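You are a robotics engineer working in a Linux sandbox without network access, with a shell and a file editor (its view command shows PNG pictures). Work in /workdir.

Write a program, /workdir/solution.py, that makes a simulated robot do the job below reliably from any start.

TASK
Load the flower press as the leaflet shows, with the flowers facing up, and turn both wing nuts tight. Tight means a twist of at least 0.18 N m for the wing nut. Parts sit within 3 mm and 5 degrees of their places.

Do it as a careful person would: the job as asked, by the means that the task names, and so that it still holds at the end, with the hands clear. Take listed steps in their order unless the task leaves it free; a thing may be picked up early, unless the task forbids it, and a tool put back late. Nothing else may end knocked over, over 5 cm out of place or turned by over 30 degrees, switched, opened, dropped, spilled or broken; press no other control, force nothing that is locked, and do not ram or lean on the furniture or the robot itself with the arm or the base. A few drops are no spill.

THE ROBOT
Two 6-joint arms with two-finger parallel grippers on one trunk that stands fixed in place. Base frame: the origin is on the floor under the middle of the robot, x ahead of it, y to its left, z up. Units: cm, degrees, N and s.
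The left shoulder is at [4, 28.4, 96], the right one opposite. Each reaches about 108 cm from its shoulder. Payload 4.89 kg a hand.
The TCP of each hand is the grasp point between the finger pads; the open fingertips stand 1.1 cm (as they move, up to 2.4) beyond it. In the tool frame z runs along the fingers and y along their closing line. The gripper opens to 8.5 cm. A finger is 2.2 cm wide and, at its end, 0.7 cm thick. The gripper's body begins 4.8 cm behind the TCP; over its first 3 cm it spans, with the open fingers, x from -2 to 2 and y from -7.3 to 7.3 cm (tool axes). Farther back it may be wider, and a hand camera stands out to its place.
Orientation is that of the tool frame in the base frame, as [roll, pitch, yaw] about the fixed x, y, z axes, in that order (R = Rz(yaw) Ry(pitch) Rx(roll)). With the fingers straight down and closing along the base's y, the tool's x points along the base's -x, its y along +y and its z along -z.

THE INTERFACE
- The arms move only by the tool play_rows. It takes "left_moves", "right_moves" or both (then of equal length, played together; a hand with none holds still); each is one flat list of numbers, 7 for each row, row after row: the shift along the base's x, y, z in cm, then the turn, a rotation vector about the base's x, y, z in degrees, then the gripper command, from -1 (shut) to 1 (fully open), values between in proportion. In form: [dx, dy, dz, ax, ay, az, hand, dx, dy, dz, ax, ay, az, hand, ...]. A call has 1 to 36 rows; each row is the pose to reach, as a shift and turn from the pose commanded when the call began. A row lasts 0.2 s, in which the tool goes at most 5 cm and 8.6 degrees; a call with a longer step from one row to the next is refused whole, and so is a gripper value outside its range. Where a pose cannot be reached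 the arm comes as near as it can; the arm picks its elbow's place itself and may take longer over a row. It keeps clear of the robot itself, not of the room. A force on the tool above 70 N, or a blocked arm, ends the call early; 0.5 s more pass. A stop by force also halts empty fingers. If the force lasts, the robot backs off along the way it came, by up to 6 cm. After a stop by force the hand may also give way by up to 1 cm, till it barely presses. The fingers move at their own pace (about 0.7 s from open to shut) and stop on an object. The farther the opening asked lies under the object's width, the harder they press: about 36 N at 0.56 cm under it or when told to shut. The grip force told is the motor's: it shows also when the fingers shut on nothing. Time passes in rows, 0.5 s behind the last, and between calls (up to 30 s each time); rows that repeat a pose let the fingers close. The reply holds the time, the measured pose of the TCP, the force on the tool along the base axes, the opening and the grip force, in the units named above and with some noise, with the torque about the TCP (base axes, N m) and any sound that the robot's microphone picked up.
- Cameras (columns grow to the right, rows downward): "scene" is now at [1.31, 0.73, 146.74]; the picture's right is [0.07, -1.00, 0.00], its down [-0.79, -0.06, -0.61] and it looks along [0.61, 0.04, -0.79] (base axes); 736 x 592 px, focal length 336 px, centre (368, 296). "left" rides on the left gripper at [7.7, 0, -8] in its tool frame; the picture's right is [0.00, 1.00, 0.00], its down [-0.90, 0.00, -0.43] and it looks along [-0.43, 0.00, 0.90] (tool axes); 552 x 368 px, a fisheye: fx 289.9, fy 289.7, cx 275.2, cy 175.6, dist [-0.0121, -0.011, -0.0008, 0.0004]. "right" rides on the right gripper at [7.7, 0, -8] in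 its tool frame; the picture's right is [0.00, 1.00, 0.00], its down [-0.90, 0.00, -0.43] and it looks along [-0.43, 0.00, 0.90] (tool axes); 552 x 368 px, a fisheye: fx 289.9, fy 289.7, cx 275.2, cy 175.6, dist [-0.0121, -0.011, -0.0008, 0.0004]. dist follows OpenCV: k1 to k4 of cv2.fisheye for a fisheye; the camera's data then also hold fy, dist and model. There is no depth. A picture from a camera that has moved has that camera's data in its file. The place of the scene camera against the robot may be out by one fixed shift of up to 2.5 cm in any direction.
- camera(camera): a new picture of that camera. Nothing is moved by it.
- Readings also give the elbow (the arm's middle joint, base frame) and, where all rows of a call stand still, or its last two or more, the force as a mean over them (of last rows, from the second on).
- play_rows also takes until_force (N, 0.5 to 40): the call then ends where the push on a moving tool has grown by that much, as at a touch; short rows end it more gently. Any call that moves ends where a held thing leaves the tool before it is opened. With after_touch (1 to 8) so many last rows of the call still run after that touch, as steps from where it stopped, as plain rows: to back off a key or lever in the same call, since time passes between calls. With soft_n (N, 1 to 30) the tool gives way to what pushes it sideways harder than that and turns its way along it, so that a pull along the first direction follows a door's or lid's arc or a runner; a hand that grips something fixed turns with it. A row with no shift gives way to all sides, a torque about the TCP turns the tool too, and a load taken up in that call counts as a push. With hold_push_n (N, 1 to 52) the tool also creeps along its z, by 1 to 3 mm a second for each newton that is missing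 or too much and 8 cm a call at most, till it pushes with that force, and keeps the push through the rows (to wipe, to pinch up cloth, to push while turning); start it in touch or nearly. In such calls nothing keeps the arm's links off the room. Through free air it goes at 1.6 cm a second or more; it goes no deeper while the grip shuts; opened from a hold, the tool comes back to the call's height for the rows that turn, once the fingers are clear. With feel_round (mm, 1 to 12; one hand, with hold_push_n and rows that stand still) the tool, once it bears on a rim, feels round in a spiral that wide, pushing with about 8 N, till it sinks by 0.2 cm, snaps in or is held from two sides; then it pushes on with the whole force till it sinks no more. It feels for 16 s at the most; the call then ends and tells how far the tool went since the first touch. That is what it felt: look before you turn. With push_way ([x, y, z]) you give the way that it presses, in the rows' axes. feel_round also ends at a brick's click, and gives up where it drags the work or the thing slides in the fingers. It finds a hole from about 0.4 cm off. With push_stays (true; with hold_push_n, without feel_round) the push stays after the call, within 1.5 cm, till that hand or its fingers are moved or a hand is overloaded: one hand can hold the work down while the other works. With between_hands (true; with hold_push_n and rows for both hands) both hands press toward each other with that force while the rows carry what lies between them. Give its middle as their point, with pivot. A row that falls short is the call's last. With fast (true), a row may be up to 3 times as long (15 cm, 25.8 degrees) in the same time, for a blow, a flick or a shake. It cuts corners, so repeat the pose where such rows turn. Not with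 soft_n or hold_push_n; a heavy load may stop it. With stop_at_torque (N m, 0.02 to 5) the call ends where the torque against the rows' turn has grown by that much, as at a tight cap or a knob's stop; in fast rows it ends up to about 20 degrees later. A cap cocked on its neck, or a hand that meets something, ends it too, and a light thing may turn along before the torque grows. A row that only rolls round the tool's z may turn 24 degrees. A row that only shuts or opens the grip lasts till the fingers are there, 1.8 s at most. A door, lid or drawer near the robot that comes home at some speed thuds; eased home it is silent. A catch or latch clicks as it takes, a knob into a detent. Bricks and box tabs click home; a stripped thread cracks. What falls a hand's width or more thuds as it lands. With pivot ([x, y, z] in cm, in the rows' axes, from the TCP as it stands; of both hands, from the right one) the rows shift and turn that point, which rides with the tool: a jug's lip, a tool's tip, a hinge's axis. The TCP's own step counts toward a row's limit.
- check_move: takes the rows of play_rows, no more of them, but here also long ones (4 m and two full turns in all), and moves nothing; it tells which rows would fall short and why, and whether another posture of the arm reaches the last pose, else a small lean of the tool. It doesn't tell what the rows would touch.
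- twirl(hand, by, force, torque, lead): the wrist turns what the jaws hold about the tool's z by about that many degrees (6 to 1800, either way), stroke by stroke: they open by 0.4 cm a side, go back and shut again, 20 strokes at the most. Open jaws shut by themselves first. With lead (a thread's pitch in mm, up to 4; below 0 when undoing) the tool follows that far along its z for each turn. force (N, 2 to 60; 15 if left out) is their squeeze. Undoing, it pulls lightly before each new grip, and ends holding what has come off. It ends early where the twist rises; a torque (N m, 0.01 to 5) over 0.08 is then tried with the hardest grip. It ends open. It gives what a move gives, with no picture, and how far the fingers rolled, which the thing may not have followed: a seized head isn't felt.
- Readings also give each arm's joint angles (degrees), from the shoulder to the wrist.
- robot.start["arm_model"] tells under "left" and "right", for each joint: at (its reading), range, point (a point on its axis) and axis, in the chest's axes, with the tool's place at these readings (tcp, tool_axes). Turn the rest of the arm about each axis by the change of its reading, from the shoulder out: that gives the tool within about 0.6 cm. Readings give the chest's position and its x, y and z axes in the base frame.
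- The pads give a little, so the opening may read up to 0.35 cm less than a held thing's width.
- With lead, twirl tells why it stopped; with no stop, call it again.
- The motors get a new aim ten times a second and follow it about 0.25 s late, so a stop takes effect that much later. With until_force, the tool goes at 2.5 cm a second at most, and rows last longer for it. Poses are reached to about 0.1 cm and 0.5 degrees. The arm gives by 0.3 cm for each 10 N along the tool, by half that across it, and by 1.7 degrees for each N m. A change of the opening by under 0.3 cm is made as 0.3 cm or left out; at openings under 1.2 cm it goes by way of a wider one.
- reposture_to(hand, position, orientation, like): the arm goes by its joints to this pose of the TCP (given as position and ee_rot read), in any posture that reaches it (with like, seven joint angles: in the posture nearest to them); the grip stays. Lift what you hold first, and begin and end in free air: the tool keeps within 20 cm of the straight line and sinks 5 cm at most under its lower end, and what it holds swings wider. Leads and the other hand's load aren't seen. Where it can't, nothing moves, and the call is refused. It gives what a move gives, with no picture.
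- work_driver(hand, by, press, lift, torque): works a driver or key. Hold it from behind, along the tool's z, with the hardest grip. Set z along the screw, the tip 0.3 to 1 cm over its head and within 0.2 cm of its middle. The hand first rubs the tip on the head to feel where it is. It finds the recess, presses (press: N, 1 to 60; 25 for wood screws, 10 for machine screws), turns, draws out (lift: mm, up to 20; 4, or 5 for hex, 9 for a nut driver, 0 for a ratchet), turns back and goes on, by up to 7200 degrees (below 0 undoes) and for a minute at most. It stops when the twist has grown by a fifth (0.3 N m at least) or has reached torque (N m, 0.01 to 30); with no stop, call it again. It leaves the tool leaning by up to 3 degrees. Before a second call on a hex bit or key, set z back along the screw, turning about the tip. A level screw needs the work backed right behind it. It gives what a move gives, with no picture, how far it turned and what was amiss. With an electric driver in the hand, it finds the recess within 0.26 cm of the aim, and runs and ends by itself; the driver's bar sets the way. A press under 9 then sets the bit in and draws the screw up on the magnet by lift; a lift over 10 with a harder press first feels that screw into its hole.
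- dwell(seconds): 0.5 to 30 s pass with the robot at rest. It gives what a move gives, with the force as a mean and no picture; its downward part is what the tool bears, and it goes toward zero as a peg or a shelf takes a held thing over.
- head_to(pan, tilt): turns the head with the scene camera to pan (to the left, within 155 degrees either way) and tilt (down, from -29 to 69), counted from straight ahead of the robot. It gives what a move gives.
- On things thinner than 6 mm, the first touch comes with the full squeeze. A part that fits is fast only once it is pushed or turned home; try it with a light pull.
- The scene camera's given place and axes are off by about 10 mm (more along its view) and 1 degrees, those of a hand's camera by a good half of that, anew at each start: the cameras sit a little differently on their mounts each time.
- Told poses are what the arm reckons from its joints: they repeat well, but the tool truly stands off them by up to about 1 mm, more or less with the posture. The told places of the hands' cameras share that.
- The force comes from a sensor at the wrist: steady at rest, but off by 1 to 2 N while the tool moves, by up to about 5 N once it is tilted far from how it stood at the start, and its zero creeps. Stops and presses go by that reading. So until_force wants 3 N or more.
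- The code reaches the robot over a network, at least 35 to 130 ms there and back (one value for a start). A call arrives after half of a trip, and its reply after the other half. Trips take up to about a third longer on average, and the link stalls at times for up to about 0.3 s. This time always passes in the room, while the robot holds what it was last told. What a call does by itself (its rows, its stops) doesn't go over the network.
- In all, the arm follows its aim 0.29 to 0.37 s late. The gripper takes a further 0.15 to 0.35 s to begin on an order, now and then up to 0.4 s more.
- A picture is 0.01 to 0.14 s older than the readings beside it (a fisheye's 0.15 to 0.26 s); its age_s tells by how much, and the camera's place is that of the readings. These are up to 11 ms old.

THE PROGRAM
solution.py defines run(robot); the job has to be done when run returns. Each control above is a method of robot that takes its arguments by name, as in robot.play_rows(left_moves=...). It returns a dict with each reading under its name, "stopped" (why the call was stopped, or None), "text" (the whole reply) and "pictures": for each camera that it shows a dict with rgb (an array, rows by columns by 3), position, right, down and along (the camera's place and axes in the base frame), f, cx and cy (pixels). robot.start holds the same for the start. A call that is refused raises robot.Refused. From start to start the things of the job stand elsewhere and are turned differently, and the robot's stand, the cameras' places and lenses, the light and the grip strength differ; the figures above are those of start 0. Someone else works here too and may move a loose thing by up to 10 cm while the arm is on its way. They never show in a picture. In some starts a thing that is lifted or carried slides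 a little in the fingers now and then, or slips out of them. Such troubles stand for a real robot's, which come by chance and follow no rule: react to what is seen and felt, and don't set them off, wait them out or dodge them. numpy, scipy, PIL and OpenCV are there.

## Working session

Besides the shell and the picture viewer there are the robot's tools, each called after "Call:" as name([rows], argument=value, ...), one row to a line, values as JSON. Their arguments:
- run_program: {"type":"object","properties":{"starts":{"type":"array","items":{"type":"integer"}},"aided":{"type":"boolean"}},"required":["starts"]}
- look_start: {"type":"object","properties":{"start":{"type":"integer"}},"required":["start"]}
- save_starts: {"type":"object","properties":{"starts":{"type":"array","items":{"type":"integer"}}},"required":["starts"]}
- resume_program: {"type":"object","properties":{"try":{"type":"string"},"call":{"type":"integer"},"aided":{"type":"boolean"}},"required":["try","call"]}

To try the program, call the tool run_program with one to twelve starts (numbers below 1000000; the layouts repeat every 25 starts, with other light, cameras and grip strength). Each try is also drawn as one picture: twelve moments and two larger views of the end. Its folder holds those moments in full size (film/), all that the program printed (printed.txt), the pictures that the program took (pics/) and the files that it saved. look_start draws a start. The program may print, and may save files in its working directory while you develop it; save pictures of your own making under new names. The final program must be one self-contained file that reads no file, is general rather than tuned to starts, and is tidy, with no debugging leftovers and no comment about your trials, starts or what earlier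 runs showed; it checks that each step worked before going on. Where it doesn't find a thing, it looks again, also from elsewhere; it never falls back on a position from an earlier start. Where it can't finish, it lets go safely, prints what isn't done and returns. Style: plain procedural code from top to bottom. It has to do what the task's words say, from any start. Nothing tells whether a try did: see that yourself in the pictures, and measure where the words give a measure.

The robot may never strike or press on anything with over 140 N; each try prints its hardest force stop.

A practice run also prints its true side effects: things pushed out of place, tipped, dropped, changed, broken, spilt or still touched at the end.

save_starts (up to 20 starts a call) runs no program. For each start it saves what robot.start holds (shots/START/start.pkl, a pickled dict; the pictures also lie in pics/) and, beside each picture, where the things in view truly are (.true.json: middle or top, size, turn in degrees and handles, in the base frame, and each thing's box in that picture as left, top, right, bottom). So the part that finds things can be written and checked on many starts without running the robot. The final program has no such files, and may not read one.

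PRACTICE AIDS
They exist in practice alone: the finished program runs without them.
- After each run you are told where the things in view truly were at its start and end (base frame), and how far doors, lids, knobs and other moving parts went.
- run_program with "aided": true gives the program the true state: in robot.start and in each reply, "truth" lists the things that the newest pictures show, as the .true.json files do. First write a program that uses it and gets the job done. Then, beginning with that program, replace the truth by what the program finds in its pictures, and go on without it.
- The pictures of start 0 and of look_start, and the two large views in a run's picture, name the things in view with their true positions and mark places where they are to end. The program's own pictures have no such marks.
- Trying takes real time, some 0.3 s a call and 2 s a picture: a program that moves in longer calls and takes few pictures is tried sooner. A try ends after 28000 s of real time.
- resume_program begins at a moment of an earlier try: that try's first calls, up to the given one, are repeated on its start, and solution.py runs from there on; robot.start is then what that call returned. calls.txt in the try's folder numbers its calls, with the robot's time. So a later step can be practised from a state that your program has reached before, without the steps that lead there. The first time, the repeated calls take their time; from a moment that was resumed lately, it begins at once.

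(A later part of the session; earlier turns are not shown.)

```bash
cd /workdir && cat src/e_survey.py src/f_grip.py src/g_layers.py
```

```text
# ---------------------------------------------------------------- finding the kit

def cards_in(view, centre, radius):
    """The layers that a picture shows around a point, with their tops at about that point's height."""
    cards = []
    for pose in find_oblongs(view, centre, radius, BLOTTER):
        kind = kind_of(view, pose, BLOTTER)
        if kind:
            guesses = [pose @ shift(X * along) for along in (0, 0.9, -0.9)]
            pose, share = best_fit([view], guesses, card_outline(kind), (2, 2, 0.8, 2, 2, 5), needed=100)
            if share > 0.88 and kind_of(view, pose, size_of(kind)) == kind:
                sight = place(pose) - place(view.pose)
                cards.append(SimpleNamespace(kind=kind, pose=pose, lost=False, merit=-sight[2] / norm(sight) ** 2))
    return cards


def fit_base(view, pose, height_freedom=0.1):
    """Fits the base's outline, as far as the layers on it and a held part leave it in sight."""
    for reaches in ((0.6, 0.35), (0.2, 0.12)):
        view.covers = [box(pose, (BLOTTER[0] + 0.3, BLOTTER[1] + 0.4, stack_height()))] if W.stack else []
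        if W.held is not None:
            view.covers.append(box(view.tool @ W.held.grip @ shift(-Z * 0.2), size_of(W.held.kind) + 0.4))
        pose, share = fit([view], pose, base_outline, (2, 2, height_freedom, 0.02, 0.02, 5), reaches, needed=24)
    view.covers = []
    return level(place(pose), yaw_of(pose)), share


def base_in(view, centre, radius):
    """The pose of the press's base, if a picture shows it around a point."""
    for pose in find_oblongs(view, centre * (1, 1, 0) + Z * (W.top + BASE[2]), radius, BASE, least=2.2):
        pose, share = fit_base(view, pose, 0.8)
        if share > 0.9 and (W.stack or kind_of(view, pose, BASE) == "plate"):
            return pose
    return None


def note_kit(view, centre, radius=45):
    """Adds what a picture shows to what is known; of two sightings of one thing, the closer counts."""
    for card in cards_in(view, centre * (1, 1, 0) + Z * (W.top + RAIL[2] + BLOTTER[2]), radius):
        same = [known for known in W.loose if norm(place(known.pose) - place(card.pose)) < 6]
        if all(card.merit > known.merit for known in same):
            W.loose = [known for known in W.loose if all(known is not one for one in same)] + [card]
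    base = base_in(view, centre, radius)
    W.base = W.base if base is None else base


def facing(pose):
    """The same oblong's pose with its y axis pointing away from the robot."""
    return pose if pose[:2, 1] @ place(pose)[:2] > 0 else pose @ twist(Z * 180)


def find_kit():
    """Looks from high up, from more and more places, till the base and all layers are seen; gives the views."""
    scene = W.robot.start["pictures"]["scene"]
    eye, along = np.array(scene["position"]), np.array(scene["along"])
    centre = eye + along * (W.top - eye[2]) / min(along[2], -0.5)
    views = [make_view(W.robot.start["pictures"][hand], hand) for hand in HANDS]
    for W.top in W.top + np.array([0, -4, 4, -8, 8, 0]):
        for view in views:
            note_kit(view, centre)
        if W.loose:
            break
    for count, (side, ahead) in enumerate([(20, 0), (0, 12), (0, -12), (32, -10), (32, 10), (10, 20)]):
        for hand in HANDS:
            yaw = yaw_of(facing(W.loose[0].pose)) if W.loose else -90 - 30 * count
            target = carried(level(centre, yaw), (-side * W.arm[hand].side, ahead, 0))
            with suppress(Trouble):
                views.append(look_at(hand, target, 40, yaw + 90 + np.array([0, 30, -30]), FULL_OPEN))
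                note_kit(views[-1], centre)
        if W.base is not None and all(len(loose(kind)) >= ORDER.count(kind) for kind in ORDER):
            return views
    raise Trouble("not all parts of the press are in sight")


def lay_out_board():
    """The layers' racks fill the board's corners: that gives the board's place."""
    cards = [card for kind in set(ORDER)
             for card in sorted(loose(kind), key=lambda card: -card.merit)[:ORDER.count(kind)]]
    heading = np.degrees(np.angle(sum(np.exp(2j * np.radians(yaw_of(card.pose))) for card in cards))) / 2
    spots = carried(twist(-Z * heading), [place(card.pose) for card in cards])
    middle = carried(twist(Z * heading), (spots.min(0) + spots.max(0)) / 2)
    W.board = facing(level((*middle[:2], W.top), heading))
    for card in cards:
        yaw = yaw_of(card.pose) + 180 * (card.pose[:3, 0] @ W.board[:3, 0] < 0)
        card.pose = level((*place(card.pose)[:2], W.top + RAIL[2]), yaw)
    W.base = level((*place(W.base)[:2], W.top), yaw_of(W.base))
    W.loose, W.racks = cards, [card.pose for card in cards]
    survey_obstacles()


def adjust(hand, seen):
    """Fits the camera's seat on its hand and the layers' poses together to the edges seen."""
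    def residuals(trial):
        for view, _, _ in seen:
            view.pose = view.told @ nudge(trial[1:7])
        poses = {index: W.loose[index].pose @ nudge(trial[7 + 6 * rank:]) for rank, index in enumerate(used)}
        return trial[0] + np.concatenate([misses(view, poses[index], edges) for view, index, edges in seen])

    used = sorted({index for _, index, _ in seen})
    freedom = np.array([0.3, 0.5, 0.5, 0.5, 0.6, 0.6, 0.6] + [2, 2, 2, 0.1, 0.1, 3] * len(used))
    free = np.concatenate([[0], W.mount[hand], np.zeros(6 * len(used))])
    for scale in (8.0, 2.0, 0.7):
        free = descend(residuals, free, freedom, np.concatenate([edges[3] for _, _, edges in seen]), scale)
    W.mount[hand] = free[1:7]
    for rank, index in enumerate(used):
        W.loose[index].pose = W.loose[index].pose @ nudge(free[7 + 6 * rank:])
    return [W.loose[index] for index in used]


def cards_seen(hand, views, centre):
    """The edges of the known layers around a point in each of the views."""
    seen = []
    for view in views:
        view.pose = view.told @ nudge(W.mount[hand])
        found = cards_in(view, centre + Z * BLOTTER[2], 14)
        for index, card in enumerate(W.loose):
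            if norm(place(card.pose) - centre) < 12:
                same = [one.pose for one in found if norm(place(one.pose) - place(card.pose)) < 3.5]
                guess = shift(place(same[0])) @ axes(card.pose) if same else card.pose
                pose, share = fit([view], guess, card_outline(card.kind), (2, 2, 1, 2, 2, 3), needed=90)
                if share > 0.9:
                    seen.append((view, index, crossings(view, pose, card_outline(card.kind), 0.12)))
    return seen


def calibrate(hand):
    """Finds how a camera sits on its hand from views of some layers in many poses; gives the board's height."""
    def discomfort(card):
        return (abs(norm((place(card.pose) - W.arm[hand].root)[:2]) - 55)
                + 1.5 * abs(carried(inv(W.board), place(card.pose))[1] + 3) + 30 * (card.kind == "plate"))

    for card in sorted(W.loose, key=discomfort)[:4]:
        centre, views = place(card.pose), []
        heading = np.degrees(np.arctan2(*(centre - W.arm[hand].root)[1::-1]))
        for yaw, tilt, height in ((140, -22, 17), (90, 14, 20), (45, -24, 24), (0, 18, 17), (0, -20, 15),
                                  (-45, 0, 22), (-90, -24, 16), (-140, 12, 22)):
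            with suppress(Trouble):
                views.append(look_at(hand, centre, height, heading + yaw + np.array([0, 20, -20]), FULL_OPEN,
                                     ahead=18, tilts=(tilt, 0)))
        for enough in (2, 3, 6):
            seen = cards_seen(hand, views, centre)
            if len({id(view) for view, _, _ in seen}) < enough:
                break
            used = adjust(hand, seen)
        else:
            return min(one.pose[2, 3] for one in used) - RAIL[2]
    raise Trouble(f"the {hand} camera could not be calibrated")


def survey():
    """Finds the board, the base and the layers, and calibrates both hand cameras on them."""
    views = find_kit()
    lay_out_board()
    W.top = np.mean([calibrate(hand) for hand in HANDS])
    for card in W.loose:
        card.merit /= 2
    for view in views:
        view.pose = view.told @ nudge(W.mount[view.hand])
        note_kit(view, place(W.board))
    lay_out_board()


# ---------------------------------------------------------------- taking and placing

def holding(hand, width, tolerance=0.3):
    return abs(opening(hand) - width) < tolerance and W.reply[hand + "_gripper_force"] > 4


def underside(thing):
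    return carried(thing.pose, shape_of(thing.kind))[:, 2].min()


def grip_cost(hand, thing, grasp, spread, rise=7.0):
    """How hard a grasp is for the arm, how tight for the open fingers, and whether it has failed before."""
    cost = strain_at(hand, grasp, rise)
    if np.isinf(cost):
        return cost
    standing = [(pose, half) for pose, half in things_on_board(but=thing)
                if pose[2, 3] + np.abs(pose[2, :3]) @ half > underside(thing) + 0.3]
    points = np.vstack([carried(grasp @ shift(-Z * back), fingers(spread)) for back in (0, 1.5, 3)])
    room = gaps(points, standing).min() if standing else 1.0
    failed = sum(norm(place(grasp) - place(one)) < 1 and norm(turn_of(inv(one) @ grasp)) < 12 for one in W.missed)
    return cost + 3 * failed + 3 * max(0, 0.7 - room) if room > 0.15 else np.inf


def take(hand, thing, grasp, spread, width, approach=Z):
    """Comes in on a thing along a direction, grips it, checks that it is there and lifts it."""
    W.spread = spread
    W.missed.append(grasp)
    travel(hand, shift(approach * 3) @ grasp, spread)
    settle(hand, shift(approach * 2) @ grasp)
    if move(hand, grasp, step=0.3, until_force=4):
        if norm(place(measured(hand)) - place(grasp)) > 0.7:
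            raise Trouble(f"the fingers met something on the way to the {thing.kind}")
        move(hand, shift(approach * (0.04 + tip(width) - tip(spread))) @ W.aim[hand])
    set_opening(hand, max(0.0, width - 0.8))
    if not holding(hand, width):
        raise Trouble(f"the fingers did not get hold of the {thing.kind}")
    W.missed.pop()
    short = place(inv(measured(hand)) @ grasp) * (1, 0, 1)
    thing.grip, thing.width, W.held = shift(short) @ inv(grasp) @ thing.pose, width, thing
    forget(thing)
    lift(hand, 3)
    if not holding(hand, width):
        raise Trouble(f"the {thing.kind} has slipped out")


def let_go(hand, retreat=Z * 4):
    """Opens the hand and draws it back; what it held is a loose part again."""
    if W.held is not None:
        W.held.pose = measured(hand) @ W.held.grip
        W.loose.append(W.held)
        W.held = None
        survey_obstacles()
    set_opening(hand, max(W.spread, W.width[hand]))
    move(hand, shift(retreat) @ W.aim[hand])


def lower_onto(hand, goal, floor):
    """Lowers the held thing to its goal, or till the fingertips are just over the floor beside it."""
    pose = goal @ inv(W.held.grip)
    lowest = carried(pose, fingers(opening(hand)))[:, 2].min()
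    if move(hand, shift(Z * max(0.03, floor + 0.12 - lowest)) @ pose, step=0.3, until_force=8):
        lift(hand, 0.1)


def free_places(kind, attitudes, but=None):
    """Clear places on the board for a part in the given attitudes, cheap where they are near the press's front."""
    wanted = np.array([np.clip(carried(inv(W.board), place(W.base))[0], -8, 8), -8, 0])
    spots = carried(W.board, list(product(np.arange(-33, 34, 3), np.arange(-12, 13, 3), [0])))
    clear = gaps(spots, things_on_board(but))
    places = []
    for spot, room in zip(spots[clear > 3.5], clear[clear > 3.5]):
        cost = norm(carried(inv(W.board), spot) - wanted) / 12 + max(0, 7 - room) / 3
        places += [(cost, shift(spot - Z * carried(attitude, shape_of(kind))[:, 2].min()) @ attitude)
                   for attitude in attitudes]
    return sorted(places, key=lambda option: option[0])


def best_place(hand, thing, grip, places, spread):
    """The cheapest of the places that the hand can bring a thing to with a grip."""
    best = np.inf, None
    for cost, pose in places:
        if cost < best[0]:
            there = SimpleNamespace(kind=thing.kind, pose=pose)
            best = cheapest([best, (cost + grip_cost(hand, there, pose @ inv(grip), spread, 5), pose)])
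    return best


def empty_racks():
    return [rack @ twist(Z * way) for rack, way in product(W.racks, (0, 180))
            if all(norm(place(rack) - place(card.pose)) > 7.5 for card in loose(*ORDER))]


def set_down(hand, goal=None, retreat=Z * 4):
    """Puts the held thing down at a goal, else a layer on an empty rack and a small part on a free place."""
    thing = W.held
    if goal is None:
        attitudes = [twist(Z * yaw) @ axes(measured(hand) @ thing.grip) for yaw in range(0, 360, 30)]
        places = [(0, rack) for rack in empty_racks()] if thing.kind in ORDER else free_places(thing.kind, attitudes)
        _, goal = best_place(hand, thing, thing.grip, places, W.spread)
        if goal is None:
            raise Trouble(f"there is no place to put the {thing.kind} down")
    travel(hand, shift(Z * 2) @ goal @ inv(thing.grip))
    settle(hand, shift(Z * 1.2) @ goal @ inv(thing.grip))
    lower_onto(hand, goal, W.top)
    let_go(hand, retreat)


# ---------------------------------------------------------------- aiming at the press

def measure_base(hand, view):
    """Updates the base's pose from a picture; if it has been moved, finds it and says so."""
    pose, share = fit_base(view, W.base)
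    moved = share < 0.85 or norm(place(pose) - place(W.base)) > 0.5
    for height in (22, 26, 32, 38)[:4 * (share < 0.85)]:
        view = look_at(hand, place(W.base), height, swing_and_yaw(W.aim[hand])[1] + 3 * height + np.arange(0, 360, 45))
        pose = base_in(view, place(W.base), height - 8)
        if pose is not None:
            break
    if pose is None:
        raise Trouble("the press is not in sight")
    W.base = level((*place(pose)[:2], W.top), yaw_of(pose) + 180 * (pose[:3, 0] @ W.base[:3, 0] < 0))
    survey_obstacles()
    return moved


def sight_base(hand):
    """Measures the base from close above, across its length so that a held layer leaves its ends in sight."""
    for _ in range(3):
        yaws = sorted(yaw_of(W.base) + np.array([90, -90]), key=lambda yaw: -cosd(yaw - swing_and_yaw(W.aim[hand])[1]))
        view = look_at(hand, place(W.base) + Z * BASE[2], 17, yaws, ahead=8)
        if not measure_base(hand, view):
            return view
    raise Trouble("the press does not stay in its place")


def check_grip(view):
    """Measures where the held thing sits now; it may have slid or swung between the pads."""
    thing = W.held
    pads = Z * (tip(thing.width) - 0.3)
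    guesses = [view.tool @ shift(pads + X * slide) @ twist(Y * pitch) @ shift(-pads) @ thing.grip for pitch, slide in
               ((0, 0), (5, 0), (-5, 0), (0, 0.5), (0, -0.5), (11, 0), (-11, 0), (18, 0), (-18, 0))]
    if thing.kind == "nut":
        pose, share = nut_in_hand(view, guesses[0])
    elif thing.kind == "washer":
        pose, share = best_fit([view], guesses, washer_outline, (0.5, 0.05, 0.05, 0.05, 3, 0.01),
                               reaches=(0.3, 0.2, 0.1), needed=16)
    else:
        pose, share = best_fit([view], guesses, card_outline(thing.kind), (0.5, 0.2, 0.3, 0.1, 4, 1),
                               reaches=(0.4, 0.25, 0.12))
    if share < 0.6:
        raise Trouble(f"the held {thing.kind} can't be made out")
    thing.grip = inv(view.tool) @ pose


def line_up(hand, seat):
    """Brings the held thing to a pose given in the base's frame, after a fresh look at both."""
    check_grip(sight_base(hand))
    over = W.base @ seat @ inv(W.held.grip)
    travel(hand, shift(Z * 1.5) @ over)
    settle(hand, over)


def tries_round(step):
    """Offsets to try one after the other: none, twice, then rings around."""
    return np.vstack([np.zeros((2, 3)), step * ring(4)[[0, 2, 1, 3]], 1.8 * step * ring(8)[1::2]])


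# ---------------------------------------------------------------- the layers

CARD_SPREAD = 7.2


def card_grip(card, yaw, tilt=0.0, lean=0.0, offset=0.0):
    """The tool's pose in a layer's frame for a grip across its width."""
    room = card.pose[2, 3] - W.top - 0.12 - 1.1 * abs(sind(tilt)) - 3.4 * abs(sind(lean))
    depth = max(min(0.75 - size_of(card.kind)[2], room), min(0.0, room))
    return level(-Z * depth, yaw) @ shift(X * (offset - 1.0)) @ down(0, tilt, lean) @ shift(-Z * tip(BLOTTER[1]))


def plan_direct(card):
    """The best way to carry a layer straight onto the bolts: cost, hand, grip and the way round."""
    best = np.inf, None, None, None
    tilts = (0, -8, 8, -16, 16) if card.pose[2, 3] - W.top > 0.6 else (0,)
    for offset, tilt, hand, yaw in product((0, -2.5, 2.5), tilts, HANDS, (0, 180)):
        grip = card_grip(card, yaw, tilt, 0, offset)
        cost = abs(tilt) / 6 + abs(offset) + 0.3 * (hand != W.worker)
        if cost < best[0]:
            cost += grip_cost(hand, card, card.pose @ grip, CARD_SPREAD)
            for way in (0, 180):
                there = strain_at(hand, W.base @ level(Z * stack_height(), way) @ grip, 9)
                best = cheapest([best, (cost + there + (way != W.way), hand, grip, way)])
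    return best


def plan_staging(card):
    """The best way to bring a far layer to an empty rack first: cost, hand, grip and that rack."""
    racks = [(plan_direct(SimpleNamespace(kind=card.kind, pose=rack))[0], rack) for rack in empty_racks()]
    best = np.inf, None, None, None
    for lean, offset, tilt, hand, yaw in product((0, -5, 5), (0, -3, -5, 4, 7), (0, -10, 10, -20, 20, -27), HANDS, (0, 180)):
        grip = card_grip(card, yaw, tilt, lean, offset)
        cost = 4 + abs(tilt) / 12 + abs(lean) / 3 + abs(offset) / 4
        cost += grip_cost(hand, card, card.pose @ grip, CARD_SPREAD, 4) if cost < best[0] else np.inf
        for onward, rack in racks:
            if cost + onward < best[0]:
                best = cheapest([best, (cost + onward + strain_at(hand, rack @ grip), hand, grip, rack)])
    return best


def note_card(card, pose):
    """Takes over a measured pose, keeping the layer's way round."""
    pose = pose @ twist(Z * 180 * (pose[:3, 0] @ card.pose[:3, 0] < 0))
    card.pose, card.lost = pose if tilt_of(pose) > 2.5 else level(place(pose), yaw_of(pose)), False
    survey_obstacles()


def spot_card(card, view, centre, radius):
    """Looks through a picture for a layer, wherever it may lie; True if it is there."""
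    others = [place(one.pose) for one in loose(card.kind) if one is not card]
    for height in (1.4, 0.4, 2.7, 4.0, 5.5):
        for found in cards_in(view, centre * (1, 1, 0) + Z * (W.top + height), radius):
            stacked = W.stack[-1:] == [card.kind] and norm(place(found.pose) - place(W.base) - Z * (stack_height() - 0.4)) < 0.6
            if found.kind == card.kind and not stacked and all(norm(place(found.pose) - at) > 3 for at in others):
                note_card(card, found.pose)
                return True
    return False


def search_card(card):
    """Looks for a layer that is not where it was, first nearby and then all over the board."""
    for target in [place(card.pose)] * 2 + list(carried(W.board, list(product((0, -24, 24), (-6, 6), [0])))):
        hand = nearer_hand(target)
        with suppress(Trouble):
            if spot_card(card, look_at(hand, target, 30, yaws_from(hand) + 60, FULL_OPEN), target, 22):
                return
    raise Trouble(f"the {card.kind} layer is not in sight")


def sight_card(hand, card, grasp):
    """Measures a layer from close above; True if it lies where it was thought to."""
    before = card.pose
    yaws = swing_and_yaw(grasp)[1] + np.array([0, 30, -30, 180, 90, -90])
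    view = look_at(hand, place(card.pose), 19, yaws, FULL_OPEN, ahead=22)
    guesses = [card.pose @ shift(aside) for aside in tries_round(0.7)[1:6]]
    pose, share = best_fit([view], guesses, card_outline(card.kind), (2, 2, 0.5, 0.5, 2, 5))
    if share > 0.85 and kind_of(view, pose, size_of(card.kind)) == card.kind:
        note_card(card, pose)
        return norm(place(card.pose) - place(before)) < 1.5
    card.lost = not spot_card(card, view, place(card.pose), 12)
    return False


def thread_card(hand, way):
    """Puts the held layer's holes over the bolts and lets it down onto the stack."""
    for aside in tries_round(0.13)[:6]:
        line_up(hand, level(aside + Z * (BOLT_TOP + 0.5), way))
        grip, over = W.held.grip, W.aim[hand]
        if not lift(hand, -1.5, step=0.1, until_force=10):
            check_grip(look(hand))
            if abs(turn_of(inv(grip) @ W.held.grip)[1]) < 2.5:
                W.held.grip = grip
                lower_onto(hand, shift(Z * (stack_height() - BOLT_TOP - 0.5)) @ over @ grip, W.top + stack_height())
                W.spread = 6.8
                let_go(hand, Z * 6)
                return
        move(hand, shift(Z * 3) @ over, step=1.0)
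    raise Trouble("the layer's holes miss the bolts")


def confirm_card(hand, card, way):
    """Checks from above that the layer lies flat on the stack, and counts it as loaded."""
    seat = level(Z * stack_height(), way)
    view = look_at(hand, place(W.base @ seat), 19, None, FULL_OPEN, ahead=22)
    W.stack.append(card.kind)
    try:
        if measure_base(hand, view):
            view = look_at(hand, place(W.base @ seat), 19, None, FULL_OPEN, ahead=22)
        pose, share = fit([view], W.base @ seat, card_outline(card.kind), (1, 1, 0.5, 0.5, 2, 3), (0.25, 0.2, 0.12))
        off = inv(W.base @ seat) @ pose
        if share < 0.6 or norm(place(off)[:2]) > 0.35 or abs(off[2, 3]) > 0.5 or tilt_of(off) > 2.5:
            raise Trouble(f"the {card.kind} layer does not lie on the stack")
    except Trouble:
        W.stack.pop()
        raise
    W.way = way
    forget(card)


def load_layer(kind):
    """One go at bringing a layer of a kind onto the stack; False if it only got nearer."""
    for card in loose(kind):
        if card.lost:
            search_card(card)
    plans = [(*plan_direct(card), card, True) for card in loose(kind)]
    if cheapest(plans)[0] > 4:
        plans += [(*plan_staging(card), card, False) for card in loose(kind)]
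    cost, hand, grip, goal, card, direct = cheapest(plans)
    if np.isinf(cost):
        card.lost = True
        raise Trouble(f"the {kind} layer is out of reach")
    if not sight_card(hand, card, card.pose @ grip):
        return False
    take(hand, card, card.pose @ grip, CARD_SPREAD, BLOTTER[1])
    if direct:
        thread_card(hand, goal)
        confirm_card(hand, card, goal)
    else:
        set_down(hand, goal)
    return direct
```

```bash
cd /workdir && cat src/h_washers.py src/i_nuts.py src/z_run.py src/dev.py
```

```text
# ---------------------------------------------------------------- the washers

WASHER_SPREAD = 3.2


def note_small(view, centre):
    """Adds the washers and nuts that a picture shows around a point, unless they are known or already fitted."""
    for kind, spots_in, fitted in (("washer", washer_spots, W.washers), ("nut", nut_spots, W.nuts)):
        for spot in spots_in(view, centre * (1, 1, 0) + Z * (W.top + 0.7), 24):
            x, y, _ = carried(inv(W.board), spot)
            taken = [bolt(side, BOLT_TOP) for side in fitted] + [place(one.pose) for one in loose(kind)]
            sight = (spot - place(view.pose)) / norm(spot - place(view.pose))
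            if (abs(x) < BOARD[0] / 2 + 8 and -BOARD[1] / 2 - 8 < y < BOARD[1] / 2 + 3
                    and all(norm(np.cross(point - spot, sight)) > 2.5 for point in taken)):
                W.loose.append(SimpleNamespace(kind=kind, pose=shift(spot - Z * size_of(kind)[2] / 2), lost=False))
    survey_obstacles()


def find_small(kind):
    """A loose washer or nut; looks over the board, from more and more sides, till one is in sight."""
    def doubts(thing):
        return sum(norm((place(thing.pose) - dud)[:2]) < 2 for dud in W.duds)

    targets = [place(thing.pose) for thing in loose(kind) if thing.lost]
    W.loose = [thing for thing in W.loose if not (thing.lost and thing.kind == kind)]
    targets += list(carried(W.board, [(14, -8, 0), (-14, -8, 0), (0, 10, 0), (28, 8, 0), (-28, 8, 0), (28, -12, 0), (-28, -12, 0)]))
    for target in targets:
        if any(doubts(thing) < 2 for thing in loose(kind)):
            break
        hand = nearer_hand(target)
        with suppress(Trouble):
            note_small(look_at(hand, target, 28, yaws_from(hand) + 45, FULL_OPEN), target)
    if not loose(kind):
        raise Trouble(f"no loose {kind} is in sight")
    return min(loose(kind), key=lambda thing: 100 * doubts(thing) + norm(place(thing.pose) - place(W.aim[W.worker])))


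def give_up_on(thing):
    """A thing is not at its place: it has to be searched for."""
    W.duds.append(place(thing.pose))
    thing.lost = True
    return False


def sight_washer(hand, washer, yaw):
    """Measures a washer from two sides; False if it is not near its place."""
    views = look_round(hand, place(washer.pose), yaw, (90, 0))
    guesses = [washer.pose]
    centre = pinpoint(views, washer_spots, place(washer.pose))
    guesses += [] if centre is None else [shift(centre)]
    pose, share = best_fit(views, guesses, washer_outline, (1, 1, 1, 4, 4, 0.01), reaches=(0.4, 0.25, 0.12))
    if share < 0.7:
        return give_up_on(washer)
    washer.pose = pose if tilt_of(pose) > 8 else shift(place(pose))
    survey_obstacles()
    return True


def washer_grip(tilt):
    """The tool's pose in a washer's frame for a grip across it; tilted fingers take it with their lower corner."""
    return down(0, tilt) @ shift((0.6 * np.sign(tilt), 0, (0.15 if tilt == 0 else 0.03) - tip(WASHER[0])))


def plan_washer(washer, side):
    """The best way to bring a washer onto a bolt: cost, hand, the grip's heading and tilt, the heading at the bolt."""
    best = np.inf, None, None, None, None
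    seat = W.base @ shift((side * BOLT_X, 0, stack_height()))
    for tilt, hand in product((0, -14, 14, -26, 26), HANDS):
        cost = abs(tilt) / 5 + 0.3 * (hand != W.worker)
        if cost < best[0]:
            here = cheapest((grip_cost(hand, washer, washer.pose @ twist(Z * yaw) @ washer_grip(tilt), WASHER_SPREAD, 4)
                             + wrist_cost(hand, washer.pose @ twist(Z * yaw) @ washer_grip(tilt)), yaw)
                            for yaw in range(0, 360, 20))
            there = cheapest((strain_at(hand, seat @ twist(Z * yaw) @ washer_grip(tilt)) + abs(cosd(yaw)), yaw)
                             for yaw in range(0, 360, 30))
            best = cheapest([best, (cost + here[0] + there[0], hand, here[1], tilt, there[1])])
    return best


def wrist_cost(hand, pose):
    """Prefers the middle of the wrist's range."""
    found = posture(hand, pose)
    return np.inf if found is None else abs(found[0][5]) / 300


def thread_washer(hand, side, yaw):
    """Lets the held washer down over a bolt."""
    for aside in tries_round(0.16):
        line_up(hand, level(aside + (side * BOLT_X, 0, BOLT_TOP + 0.5), yaw))
        tips = carried(W.aim[hand], fingers(WASHER[0]))[:, 2].min()
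        lift(hand, W.top + stack_height() + 0.12 - tips, step=0.1, until_force=7)
        if (measured(hand) @ W.held.grip)[2, 3] < W.top + BOLT_TOP - 0.3:
            let_go(hand)
            return
        lift(hand, 2.5, step=1.0)
    raise Trouble("the washer misses the bolt")


def fit_washer(side):
    """One go at putting a washer on a bolt; False if it has to be tried again."""
    washer = find_small("washer")
    cost, hand, yaw, _, _ = plan_washer(washer, side)
    if np.isinf(cost):
        hand, yaw = nearer_hand(place(washer.pose)), 0
    if not sight_washer(hand, washer, yaw):
        return False
    if not on_bolt(washer, side):
        cost, hand, yaw, tilt, yaw_there = plan_washer(washer, side)
        if np.isinf(cost):
            raise Trouble("the washer is out of reach")
        washer.pose = washer.pose @ twist(Z * yaw)
        grasp = washer.pose @ washer_grip(tilt)
        take(hand, washer, grasp, WASHER_SPREAD, WASHER[0])
        if 0.5 < washer.pose[2, 3] - W.top < 1.2:
            W.pegs.append(place(washer.pose) * (1, 1, 0) + Z * W.top)
        thread_washer(hand, side, yaw_there)
        washer.pose = shift(bolt(side, stack_height()))
        if not sight_washer(hand, washer, swing_and_yaw(W.aim[hand])[1] - 90) or not on_bolt(washer, side):
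            return False
    W.washers.append(side)
    forget(washer)
    return True


def on_bolt(washer, side):
    off = place(washer.pose) - bolt(side, stack_height())
    return norm(off[:2]) < 0.4 and abs(off[2]) < 0.3 and tilt_of(washer.pose) < 8


# ---------------------------------------------------------------- the wing nuts

WING_SPREAD, HUB_SPREAD, CLEAR_OF_WINGS = 2.0, 3.0, 4.8


def sight_nut(hand, nut):
    """Measures how a nut stands or lies from three sides; False if it is not near its place."""
    near = carried(nut.pose, Z * 0.8)
    views = look_round(hand, near, yaw_ahead(hand, near), (-110, 110, 0)[::1 if posture(hand, W.aim[hand])[0][5] < 0 else 1])
    centre = pinpoint(views, nut_spots, near)
    if centre is None:
        return give_up_on(nut)
    pose, share = nut_pose(views, centre)
    if share < 0.6:
        return give_up_on(nut)
    nut.pose = pose
    if abs(underside(nut) - W.top) < 0.3:
        nut.pose = shift(Z * (W.top - underside(nut))) @ pose
    survey_obstacles()
    return True


def yaw_ahead(hand, target):
    return np.degrees(np.arctan2(*(target - W.arm[hand].root)[1::-1]))


def nut_in_hand(view, guess):
    """The held nut's pose and how well it matches; it can only have slid along the pads."""
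    windows = nut_windows([view], carried(guess, Z * 0.8))
    slides = [shift(view.tool[:3, 0] * slide) @ guess for slide in np.arange(-0.8, 0.81, 0.04)]
    return max(((pose, nut_overlap(windows, pose)) for pose in slides), key=lambda found: found[1])


def wing_frame(wing):
    """A frame in the middle of a wing, with x toward its tip and z into its face; the nut's y is up."""
    along, across = np.array([0.447 * wing, 0, 0.894]), np.array([0.894 * wing, 0, -0.447])
    frame = shift(1.7 * along + 0.615 * across)
    frame[:3, :3] = np.array([along, np.cross(-Y, along), -Y]).T
    return frame


def over_floor(grasp, floor):
    """The grasp drawn back along the fingers as far as keeps their tips off the floor, and how far that is."""
    lowest = min(carried(grasp, fingers(width))[:, 2].min() for width in (WING_WIDTH, WING_SPREAD))
    back = max(0.0, (floor + 0.06 - lowest) / -grasp[2, 2])
    return grasp @ shift(-Z * back), back


def plan_standing(nut):
    """The best way to take a lying nut by a wing's edges and set it on its hub: cost, hand, grasp and goal."""
    best = np.inf, None, None, None
    places = free_places("nut", [twist(Z * yaw) @ twist(X * 22) for yaw in range(0, 360, 30)], but=nut)
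    for slant, hand, wing in product((20, 25, 15), HANDS, SIDES):
        corner = nut.pose @ wing_frame(wing) @ shift((-0.6, 0, 0.25))
        grasp, back = over_floor(corner @ twist(-Y * slant) @ shift((1.1, 0, -tip(WING_WIDTH))), underside(nut))
        cost = abs(slant - 20) / 5 + 3 * back + (hand != W.worker)
        if back < 0.5 and cost < best[0]:
            cost += grip_cost(hand, nut, grasp, WING_SPREAD)
        if back < 0.5 and cost < best[0]:
            there, goal = best_place(hand, nut, inv(grasp) @ nut.pose, places, WING_SPREAD)
            best = cheapest([best, (cost + there, hand, grasp, goal)])
    return best


def plan_shifting(nut):
    """The best way to take a nut from above, to bring it to a freer place: cost, hand, grasp, opening, width."""
    plans = []
    for hand, wing, yaw, tilt in product(HANDS, SIDES, (0, 180), (0, -12, 12)):
        if tilt_of(nut.pose) < 15:
            grasp, spread, width = hub_grasp(nut, yaw + 22.5 * wing, tilt), HUB_SPREAD, HUB_FLATS
        else:
            middle = nut.pose @ wing_frame(wing)
            grasp = level(place(middle), yaw_of(middle)) @ shift((0.6, 0, -0.45)) @ down(yaw, tilt) @ shift(-Z * tip(WING_WIDTH))
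            grasp, spread, width = over_floor(grasp, underside(nut))[0], WING_SPREAD, WING_WIDTH
            grasp = grasp if middle[2, 3] > carried(grasp, Z * tip(WING_WIDTH))[2] else None
        if grasp is not None:
            cost = abs(tilt) / 6 + (hand != W.worker) + max(0, 1 + underside(nut) - carried(nut.pose, (1.3 * wing, 0, 1.2))[2])
            plans.append((cost + grip_cost(hand, nut, grasp, spread, 4), hand, grasp, spread, width))
    return cheapest(plans + [(np.inf,) + (None,) * 4])


def hub_grasp(nut, yaw, tilt=0.0):
    """The tool's pose for a grip from above on two flats of a standing nut's hub."""
    return nut.pose @ shift(Z * (0.28 + abs(sind(tilt)))) @ down(yaw, tilt) @ shift(-Z * tip(HUB_FLATS))


def plan_turning(hand, side):
    """The easiest half turn, and a little more, for a hand over a bolt: cost and the heading at its end."""
    poses = [shift(bolt(side, BOLT_TOP + 2.6)) @ down(yaw) for yaw in range(0, 360, 10)]
    costs = np.array([strain_at(hand, pose) + wrist_cost(hand, pose) for pose in poses] * 2)
    wrists = [np.nan if posture(hand, pose) is None else posture(hand, pose)[0][5] for pose in poses] * 2
    return cheapest((costs[low:low + 21].max() if np.abs(np.diff(wrists[low:low + 21])).max() < 90 else np.inf, 10 * low)
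                    for low in range(36))


def plan_threading(nut, side):
    """The best way to bring a standing nut to a bolt: cost, hand and the grasp's heading against the wings."""
    plans = []
    for hand in HANDS:
        there = plan_turning(hand, side)[0] + (hand != W.worker)
        plans += [(there + grip_cost(hand, nut, hub_grasp(nut, yaw), HUB_SPREAD) + wrist_cost(hand, hub_grasp(nut, yaw)),
                   hand, yaw) for yaw in (-22.5, 22.5, 157.5, 202.5)]
    return cheapest(plans)


def turn_about(hand, axis, angle, lead=0.0, **options):
    """Turns the hand about a vertical axis, sinking by the lead for each clockwise turn."""
    steps = np.linspace(0, angle, int(abs(angle) / (24 if "fast" in options else 8)) + 2)[1:]
    return play(hand, [shift(Z * lead * step / 360) @ about(axis, step) @ W.aim[hand] for step in steps], **options)


def upward_force(hand):
    play(hand, [W.aim[hand]], rest=2)
    return W.reply[hand + "_force"][2]


def ease_off(hand):
    """Lets the arm stand where it is without pushing or pulling."""
    move(hand, shift(Z * (measured(hand)[2, 3] - W.aim[hand][2, 3])) @ W.aim[hand])


def thread_nut(hand, side, yaw):
    """Sets the held nut on a bolt and turns it till a light pull shows that the thread has caught."""
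    low = plan_turning(hand, side)[1]
    for aside in tries_round(0.2):
        line_up(hand, level(aside + (side * BOLT_X, 0, BOLT_TOP + 0.5), low + 185 - yaw - yaw_of(W.base)))
        free = upward_force(hand)
        if lift(hand, -1.1, step=0.1, until_force=4):
            axis = place(measured(hand) @ W.held.grip)
            turn_about(hand, axis, -185, hold_push_n=5)
            ease_off(hand)
            lift(hand, 0.35, step=0.1)
            if upward_force(hand) < free - 1.8:
                lift(hand, -0.35, step=0.1)
                wings = yaw_of(measured(hand) @ W.held.grip) - yaw_of(W.base)
                W.nuts[side] = SimpleNamespace(hand=hand, wings=wings, turned=185.0)
                W.base = shift((axis - bolt(side, 0)) * (0.5, 0.5, 0)) @ W.base
                W.held, W.spread = None, CLEAR_OF_WINGS
                let_go(hand, Z * 2)
                survey_obstacles()
                return
        lift(hand, 2.5, step=1.0)
    raise Trouble("the nut's thread does not catch")


def start_nut(side):
    """One go at getting a nut onto a bolt's thread; False if it only got nearer."""
    nut = find_small("nut")
    hand = getattr(nut, "hand", None) or nearer_hand(place(nut.pose))
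    if not sight_nut(hand, nut):
        return False
    standing = tilt_of(nut.pose) < 15
    plan = plan_threading(nut, side) if standing else plan_standing(nut)
    shifting = plan[0] > 9
    plan = cheapest([plan, plan_shifting(nut)]) if shifting else plan
    if np.isinf(plan[0]):
        give_up_on(nut)
        raise Trouble("the nut is out of reach")
    nut.hand = plan[1]
    if nut.hand != hand:
        return False
    if len(plan) == 5:
        take(hand, nut, *plan[2:])
        set_down(hand)
    elif not standing:
        grasp, goal = plan[2:]
        take(hand, nut, grasp, WING_SPREAD, WING_WIDTH, approach=-grasp[:3, 2])
        set_down(hand, goal, retreat=Z * 0.7 - 2.5 * (goal @ inv(nut.grip))[:3, 2])
        nut.pose = shift(place(goal) * (1, 1, 0) + Z * W.top)
    else:
        take(hand, nut, hub_grasp(nut, plan[2]), HUB_SPREAD, HUB_FLATS)
        thread_nut(hand, side, plan[2])
        return True
    return False


def pinch_wings(side, low):
    """Grips a fitted nut by the faces of its wings, as far back as the turning range allows; gives the room to turn."""
    nut = W.nuts[side]
    room = 15 + (yaw_of(W.base) + nut.wings - low - 15) % 180
    hub = max(BOLT_TOP - 0.1 - PITCH * nut.turned / 360, stack_height() + WASHER[2]) + HUB_HEIGHT
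    pose = shift(bolt(side, hub + 0.2 + tip(WING_THICK))) @ down(low + room)
    if norm(place(pose) - place(W.aim[nut.hand])) > 3:
        travel(nut.hand, shift(Z * 3) @ pose, CLEAR_OF_WINGS)
        settle(nut.hand, shift(Z * 2) @ pose)
    else:
        turn_about(nut.hand, place(W.aim[nut.hand]), (low + room - swing_and_yaw(W.aim[nut.hand])[1] + 60) % 360 - 60, fast=True)
    if move(nut.hand, pose, step=0.4, until_force=6):
        raise Trouble("the fingers met something at the nut")
    free = W.reply[nut.hand + "_ft_torque"][2]
    set_opening(nut.hand, 0.0)
    if not holding(nut.hand, WING_THICK + 0.2, 0.35):
        raise Trouble("the fingers did not get hold of the wings")
    return room, free


def turn_nut(side, angle, **options):
    """Turns a pinched nut clockwise and keeps count; True if its twist ended that early."""
    nut = W.nuts[side]
    before = swing_and_yaw(measured(nut.hand))[1]
    try:
        return turn_about(nut.hand, place(W.aim[nut.hand]), -angle, PITCH, **options)
    finally:
        turned = (before - swing_and_yaw(measured(nut.hand))[1] + 60) % 360 - 60
        nut.wings, nut.turned = nut.wings - turned, nut.turned + turned


def run_down(side):
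    """Turns a nut down its thread, half a turn at a time, till it bears on its washer."""
    hand = W.nuts[side].hand
    low = plan_turning(hand, side)[1]
    for _ in range(18):
        room, _ = pinch_wings(side, low)
        stopped = turn_nut(side, room, stop_at_torque=0.1)
        set_opening(hand, CLEAR_OF_WINGS)
        if stopped:
            lift(hand, 4)
            return True
    raise Trouble("the nut does not come down on its washer")


def tighten(side):
    """Turns a nut in small steps, pressing the press down so that it can't turn along, till the twist is reached."""
    hand = W.nuts[side].hand
    sight_base(hand)
    low = plan_turning(hand, side)[1]
    for _ in range(6):
        room, free = pinch_wings(side, low)
        play(hand, [W.aim[hand]], rest=6, hold_push_n=20)
        twists = []
        while room > 0 and max(twists, default=0) < TIGHT and opening(hand) < 0.85:
            step = 5 if twists[-1:] > [0.12] or not twists else 8
            turn_nut(side, step, rest=4, hold_push_n=20)
            twists.append(W.reply[hand + "_ft_torque"][2] - free)
            room -= step
        ease_off(hand)
        set_opening(hand, CLEAR_OF_WINGS)
        if max(twists, default=0) > TIGHT * (0.75 if room > 0 else 1):
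            lift(hand, 4)
            return True
    raise Trouble("the nut does not get tight")


# ---------------------------------------------------------------- the job

def begin(robot):
    W.robot, W.reply = robot, robot.start
    W.arm = {hand: learn_arm(hand) for hand in HANDS}
    W.aim = {hand: measured(hand) for hand in HANDS}
    W.width = {hand: FULL_OPEN for hand in HANDS}
    W.mount = {hand: np.zeros(6) for hand in HANDS}
    W.worker, W.held, W.spread = "right", None, FULL_OPEN
    W.top, W.base, W.loose, W.racks, W.pegs = 75.0, None, [], [], []
    W.stack, W.way, W.washers, W.nuts = [], 0, [], {}
    W.missed, W.duds = [], []
    W.obstacles = [box(np.eye(4), (400, 400, W.top + 26))]


def recover():
    """After a step has gone wrong: puts down what is still held and takes the hand clear."""
    hand, thing = W.worker, W.held
    if thing is not None and holding(hand, thing.width):
        with suppress(Trouble):
            lift(hand, 4)
        with suppress(Trouble):
            set_down(hand)
    if W.held is not None:
        thing.lost = True
        thing.grip = inv(measured(hand)) @ level(place(measured(hand)) * (1, 1, 0) + Z * W.top, yaw_of(measured(hand) @ thing.grip))
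    with suppress(Trouble):
        ease_off(hand)
        let_go(hand)


def persist(step, argument, goes=14):
    """Repeats a step till it says that it is done."""
    reason = "it got no further"
    for _ in range(goes):
        try:
            if step(argument):
                return
        except Trouble as trouble:
            reason = str(trouble)
            print("Trying again:", reason)
            recover()
    raise Trouble(reason)


def run(robot):
    begin(robot)
    steps = [(f"loading layer {count} ({kind})", load_layer, kind) for count, kind in enumerate(ORDER, 1)]
    steps += [("fitting a washer", fit_washer, side) for side in SIDES]
    for side in SIDES:
        steps += [("starting a nut", start_nut, side), ("running a nut down", run_down, side)]
    steps += [("tightening a nut", tighten, side) for side in (1, -1, 1)]
    try:
        survey()
        while steps:
            persist(*steps[0][1:])
            steps.pop(0)
    except Trouble as trouble:
        print(f"Stopped: {trouble}. Not done: {', '.join(name for name, _, _ in steps)}.")
    for hand in HANDS:
        with suppress(Trouble):
            park(hand)


# ==== DEV HARNESS ====
import pickle, functools, time, copy
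D = SimpleNamespace(n=0, truth={}, ctx=[], calls=0)
def _r(a, n=2): return np.round(np.asarray(a, float), n).tolist()
def _pose(p): return f"{_r(place(p))} y{yaw_of(p):.2f} t{tilt_of(p):.1f}"
def log(*a): print(f"[{D.calls} p{D.n}]", *a)
def state(): return {k: v for k, v in vars(W).items() if k not in ('robot', 'reply')}
class Spy:
    def __init__(s, robot): s.r = robot; s.start = robot.start; s.Refused = robot.Refused
    def __getattr__(s, name):
        def call(**kw):
            r = getattr(s.r, name)(**kw); D.calls += 1
            if 'truth' in r: D.truth = r['truth']
            if r.get('stopped') and 'asked' not in r['stopped']: log('STOP', r['stopped'][:160])
            for l in r.get('text', '').split('\n'):
                if 'out of reach' in l or 'sound' in l or 'heard' in l: log('NOTE', l[:200])
            if name == 'camera':
                D.n += 1
                pickle.dump(dict(pic=r['pictures'][kw['camera']], hand=kw['camera'], reply={k: v for k, v in W.reply.items() if k not in ('pictures', 'truth')},
                                 truth=r.get('truth'), ctx=list(D.ctx), W=pickle.dumps(state())), open(f'p{D.n:03d}.pkl', 'wb'))
            return r
        return call
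def near(name, p):
    c = [t for t in D.truth if name in t['name']]
    if not c: return 'no truth'
    t = min(c, key=lambda t: norm(np.array(t['centre']) - p)); return f"T{t['centre']} y{t['yaw']} t{t['tilt']}"
def wrap(name, show=None):
    f = globals().get(name)
    if f is None: return
    @functools.wraps(f)
    def g(*a, **k):
        D.ctx.append(name)
        try: r = f(*a, **k)
        finally: D.ctx.pop()
        if show:
            m = show(r, *a, **k)
            if m: log(name, m)
        return r
    globals()[name] = g
def tn(k): return {'plate': 'press plate', 'nut': 'wing nut'}.get(k, k)
wrap('survey', lambda r: f"{[(c.kind, _r(place(c.pose)[:2], 1)) for c in W.loose]} base {_pose(W.base)}")
wrap('calibrate', lambda r, h: f"{h} top {r:.2f} mount {_r(W.mount[h])}")
wrap('sight_card', lambda r, h, c, g: f"{h} {c.kind} {r} {_pose(c.pose)} {near(tn(c.kind), place(c.pose))}")
wrap('search_card', lambda r, c: f"{c.kind} {_pose(c.pose)}")
wrap('fit_base', lambda r, v, p, *a: None if a else f"{_pose(r[0])} q{r[1]:.2f} {near('press base', place(p))}")
_cg = check_grip
def check_grip(v):
    g = W.held.grip; _cg(v); r = W.held.grip
    log('check_grip', f"{W.held.kind} d{_r(place(r) - place(g))} {_r(turn_of(r @ inv(g)), 1)} world {_pose(v.tool @ r)} {near(tn(W.held.kind), place(v.tool))}")
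wrap('take', lambda r, h, t, *a, **k: f"{h} {t.kind} w{opening(h)} f{W.reply[h + '_gripper_force']} tilt {tilt_of(W.aim[h]):.0f} q{_r(W.reply[h + '_joint angles'], 0)}")
wrap('find_small', lambda r, k: f"{[(c.kind, _r(place(c.pose), 1)) for c in W.loose]}")
wrap('sight_washer', lambda r, h, c, y: f"{h} {r} {_pose(c.pose)} {near('washer', place(c.pose))}")
wrap('nut_pose', lambda r, v, c: f"{_pose(r[0])} mid{_r(carried(r[0], Z * .94))} roll {np.degrees(np.arcsin(r[0][2, 0])):.0f} q{r[1]:.2f} {near('wing nut', c)}")
wrap('nut_in_hand', lambda r, *a: f"q{r[1]:.2f}")
wrap('plan_standing', lambda r, n: f"{r[0]:.1f} {r[1]}" + ('' if r[3] is None else f" goal {_pose(r[3])}"))
wrap('plan_shifting', lambda r, n: f"{r[0]:.1f} {r[1]}")
wrap('plan_threading', lambda r, n, s: f"{r}")
wrap('upward_force', lambda r, h: f"{r} z{measured(h)[2, 3]:.2f} nut {_pose(measured(h) @ W.held.grip)}")
wrap('thread_washer', lambda r, h, *a: f"done {near('washer', place(measured(h)))}")
wrap('turn_nut', lambda r, s, a, **k: f"{s} {r} turned {W.nuts[s].turned:.0f} T{W.reply[W.worker + '_ft_torque'][2]} w{opening(W.worker)} {_r(place(measured(W.worker)))}" + (f" {near('wing nut', bolt(s, 6))} {near('press base', bolt(s, 6))}" if D.truth else ''))
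wrap('pinch_wings', lambda r, s, l: None if 'tighten' not in D.ctx else f"room {r[0]:.0f} free {r[1]}")
for _n in ('sight_base', 'thread_card', 'confirm_card', 'measure_base', 'sight_nut', 'thread_nut', 'set_down'): wrap(_n)
wrap('recover', lambda r: 'recovered')
for _n in ('load_layer', 'fit_washer', 'start_nut', 'run_down', 'tighten'): wrap(_n, lambda r, k: f"{k} -> {r} at {W.reply.get('clock')}")
_persist = persist
def persist(step, argument, **k):
    pickle.dump(state(), open(f'w{D.calls:04d}_{step.__name__}.pkl', 'wb'))
    _persist(step, argument, **k)
_run = run
def run(robot):
    t0 = time.time()
    try: _run(Spy(robot))
    finally:
        log('real time', round(time.time() - t0), 'cpu', round(time.process_time()))
```

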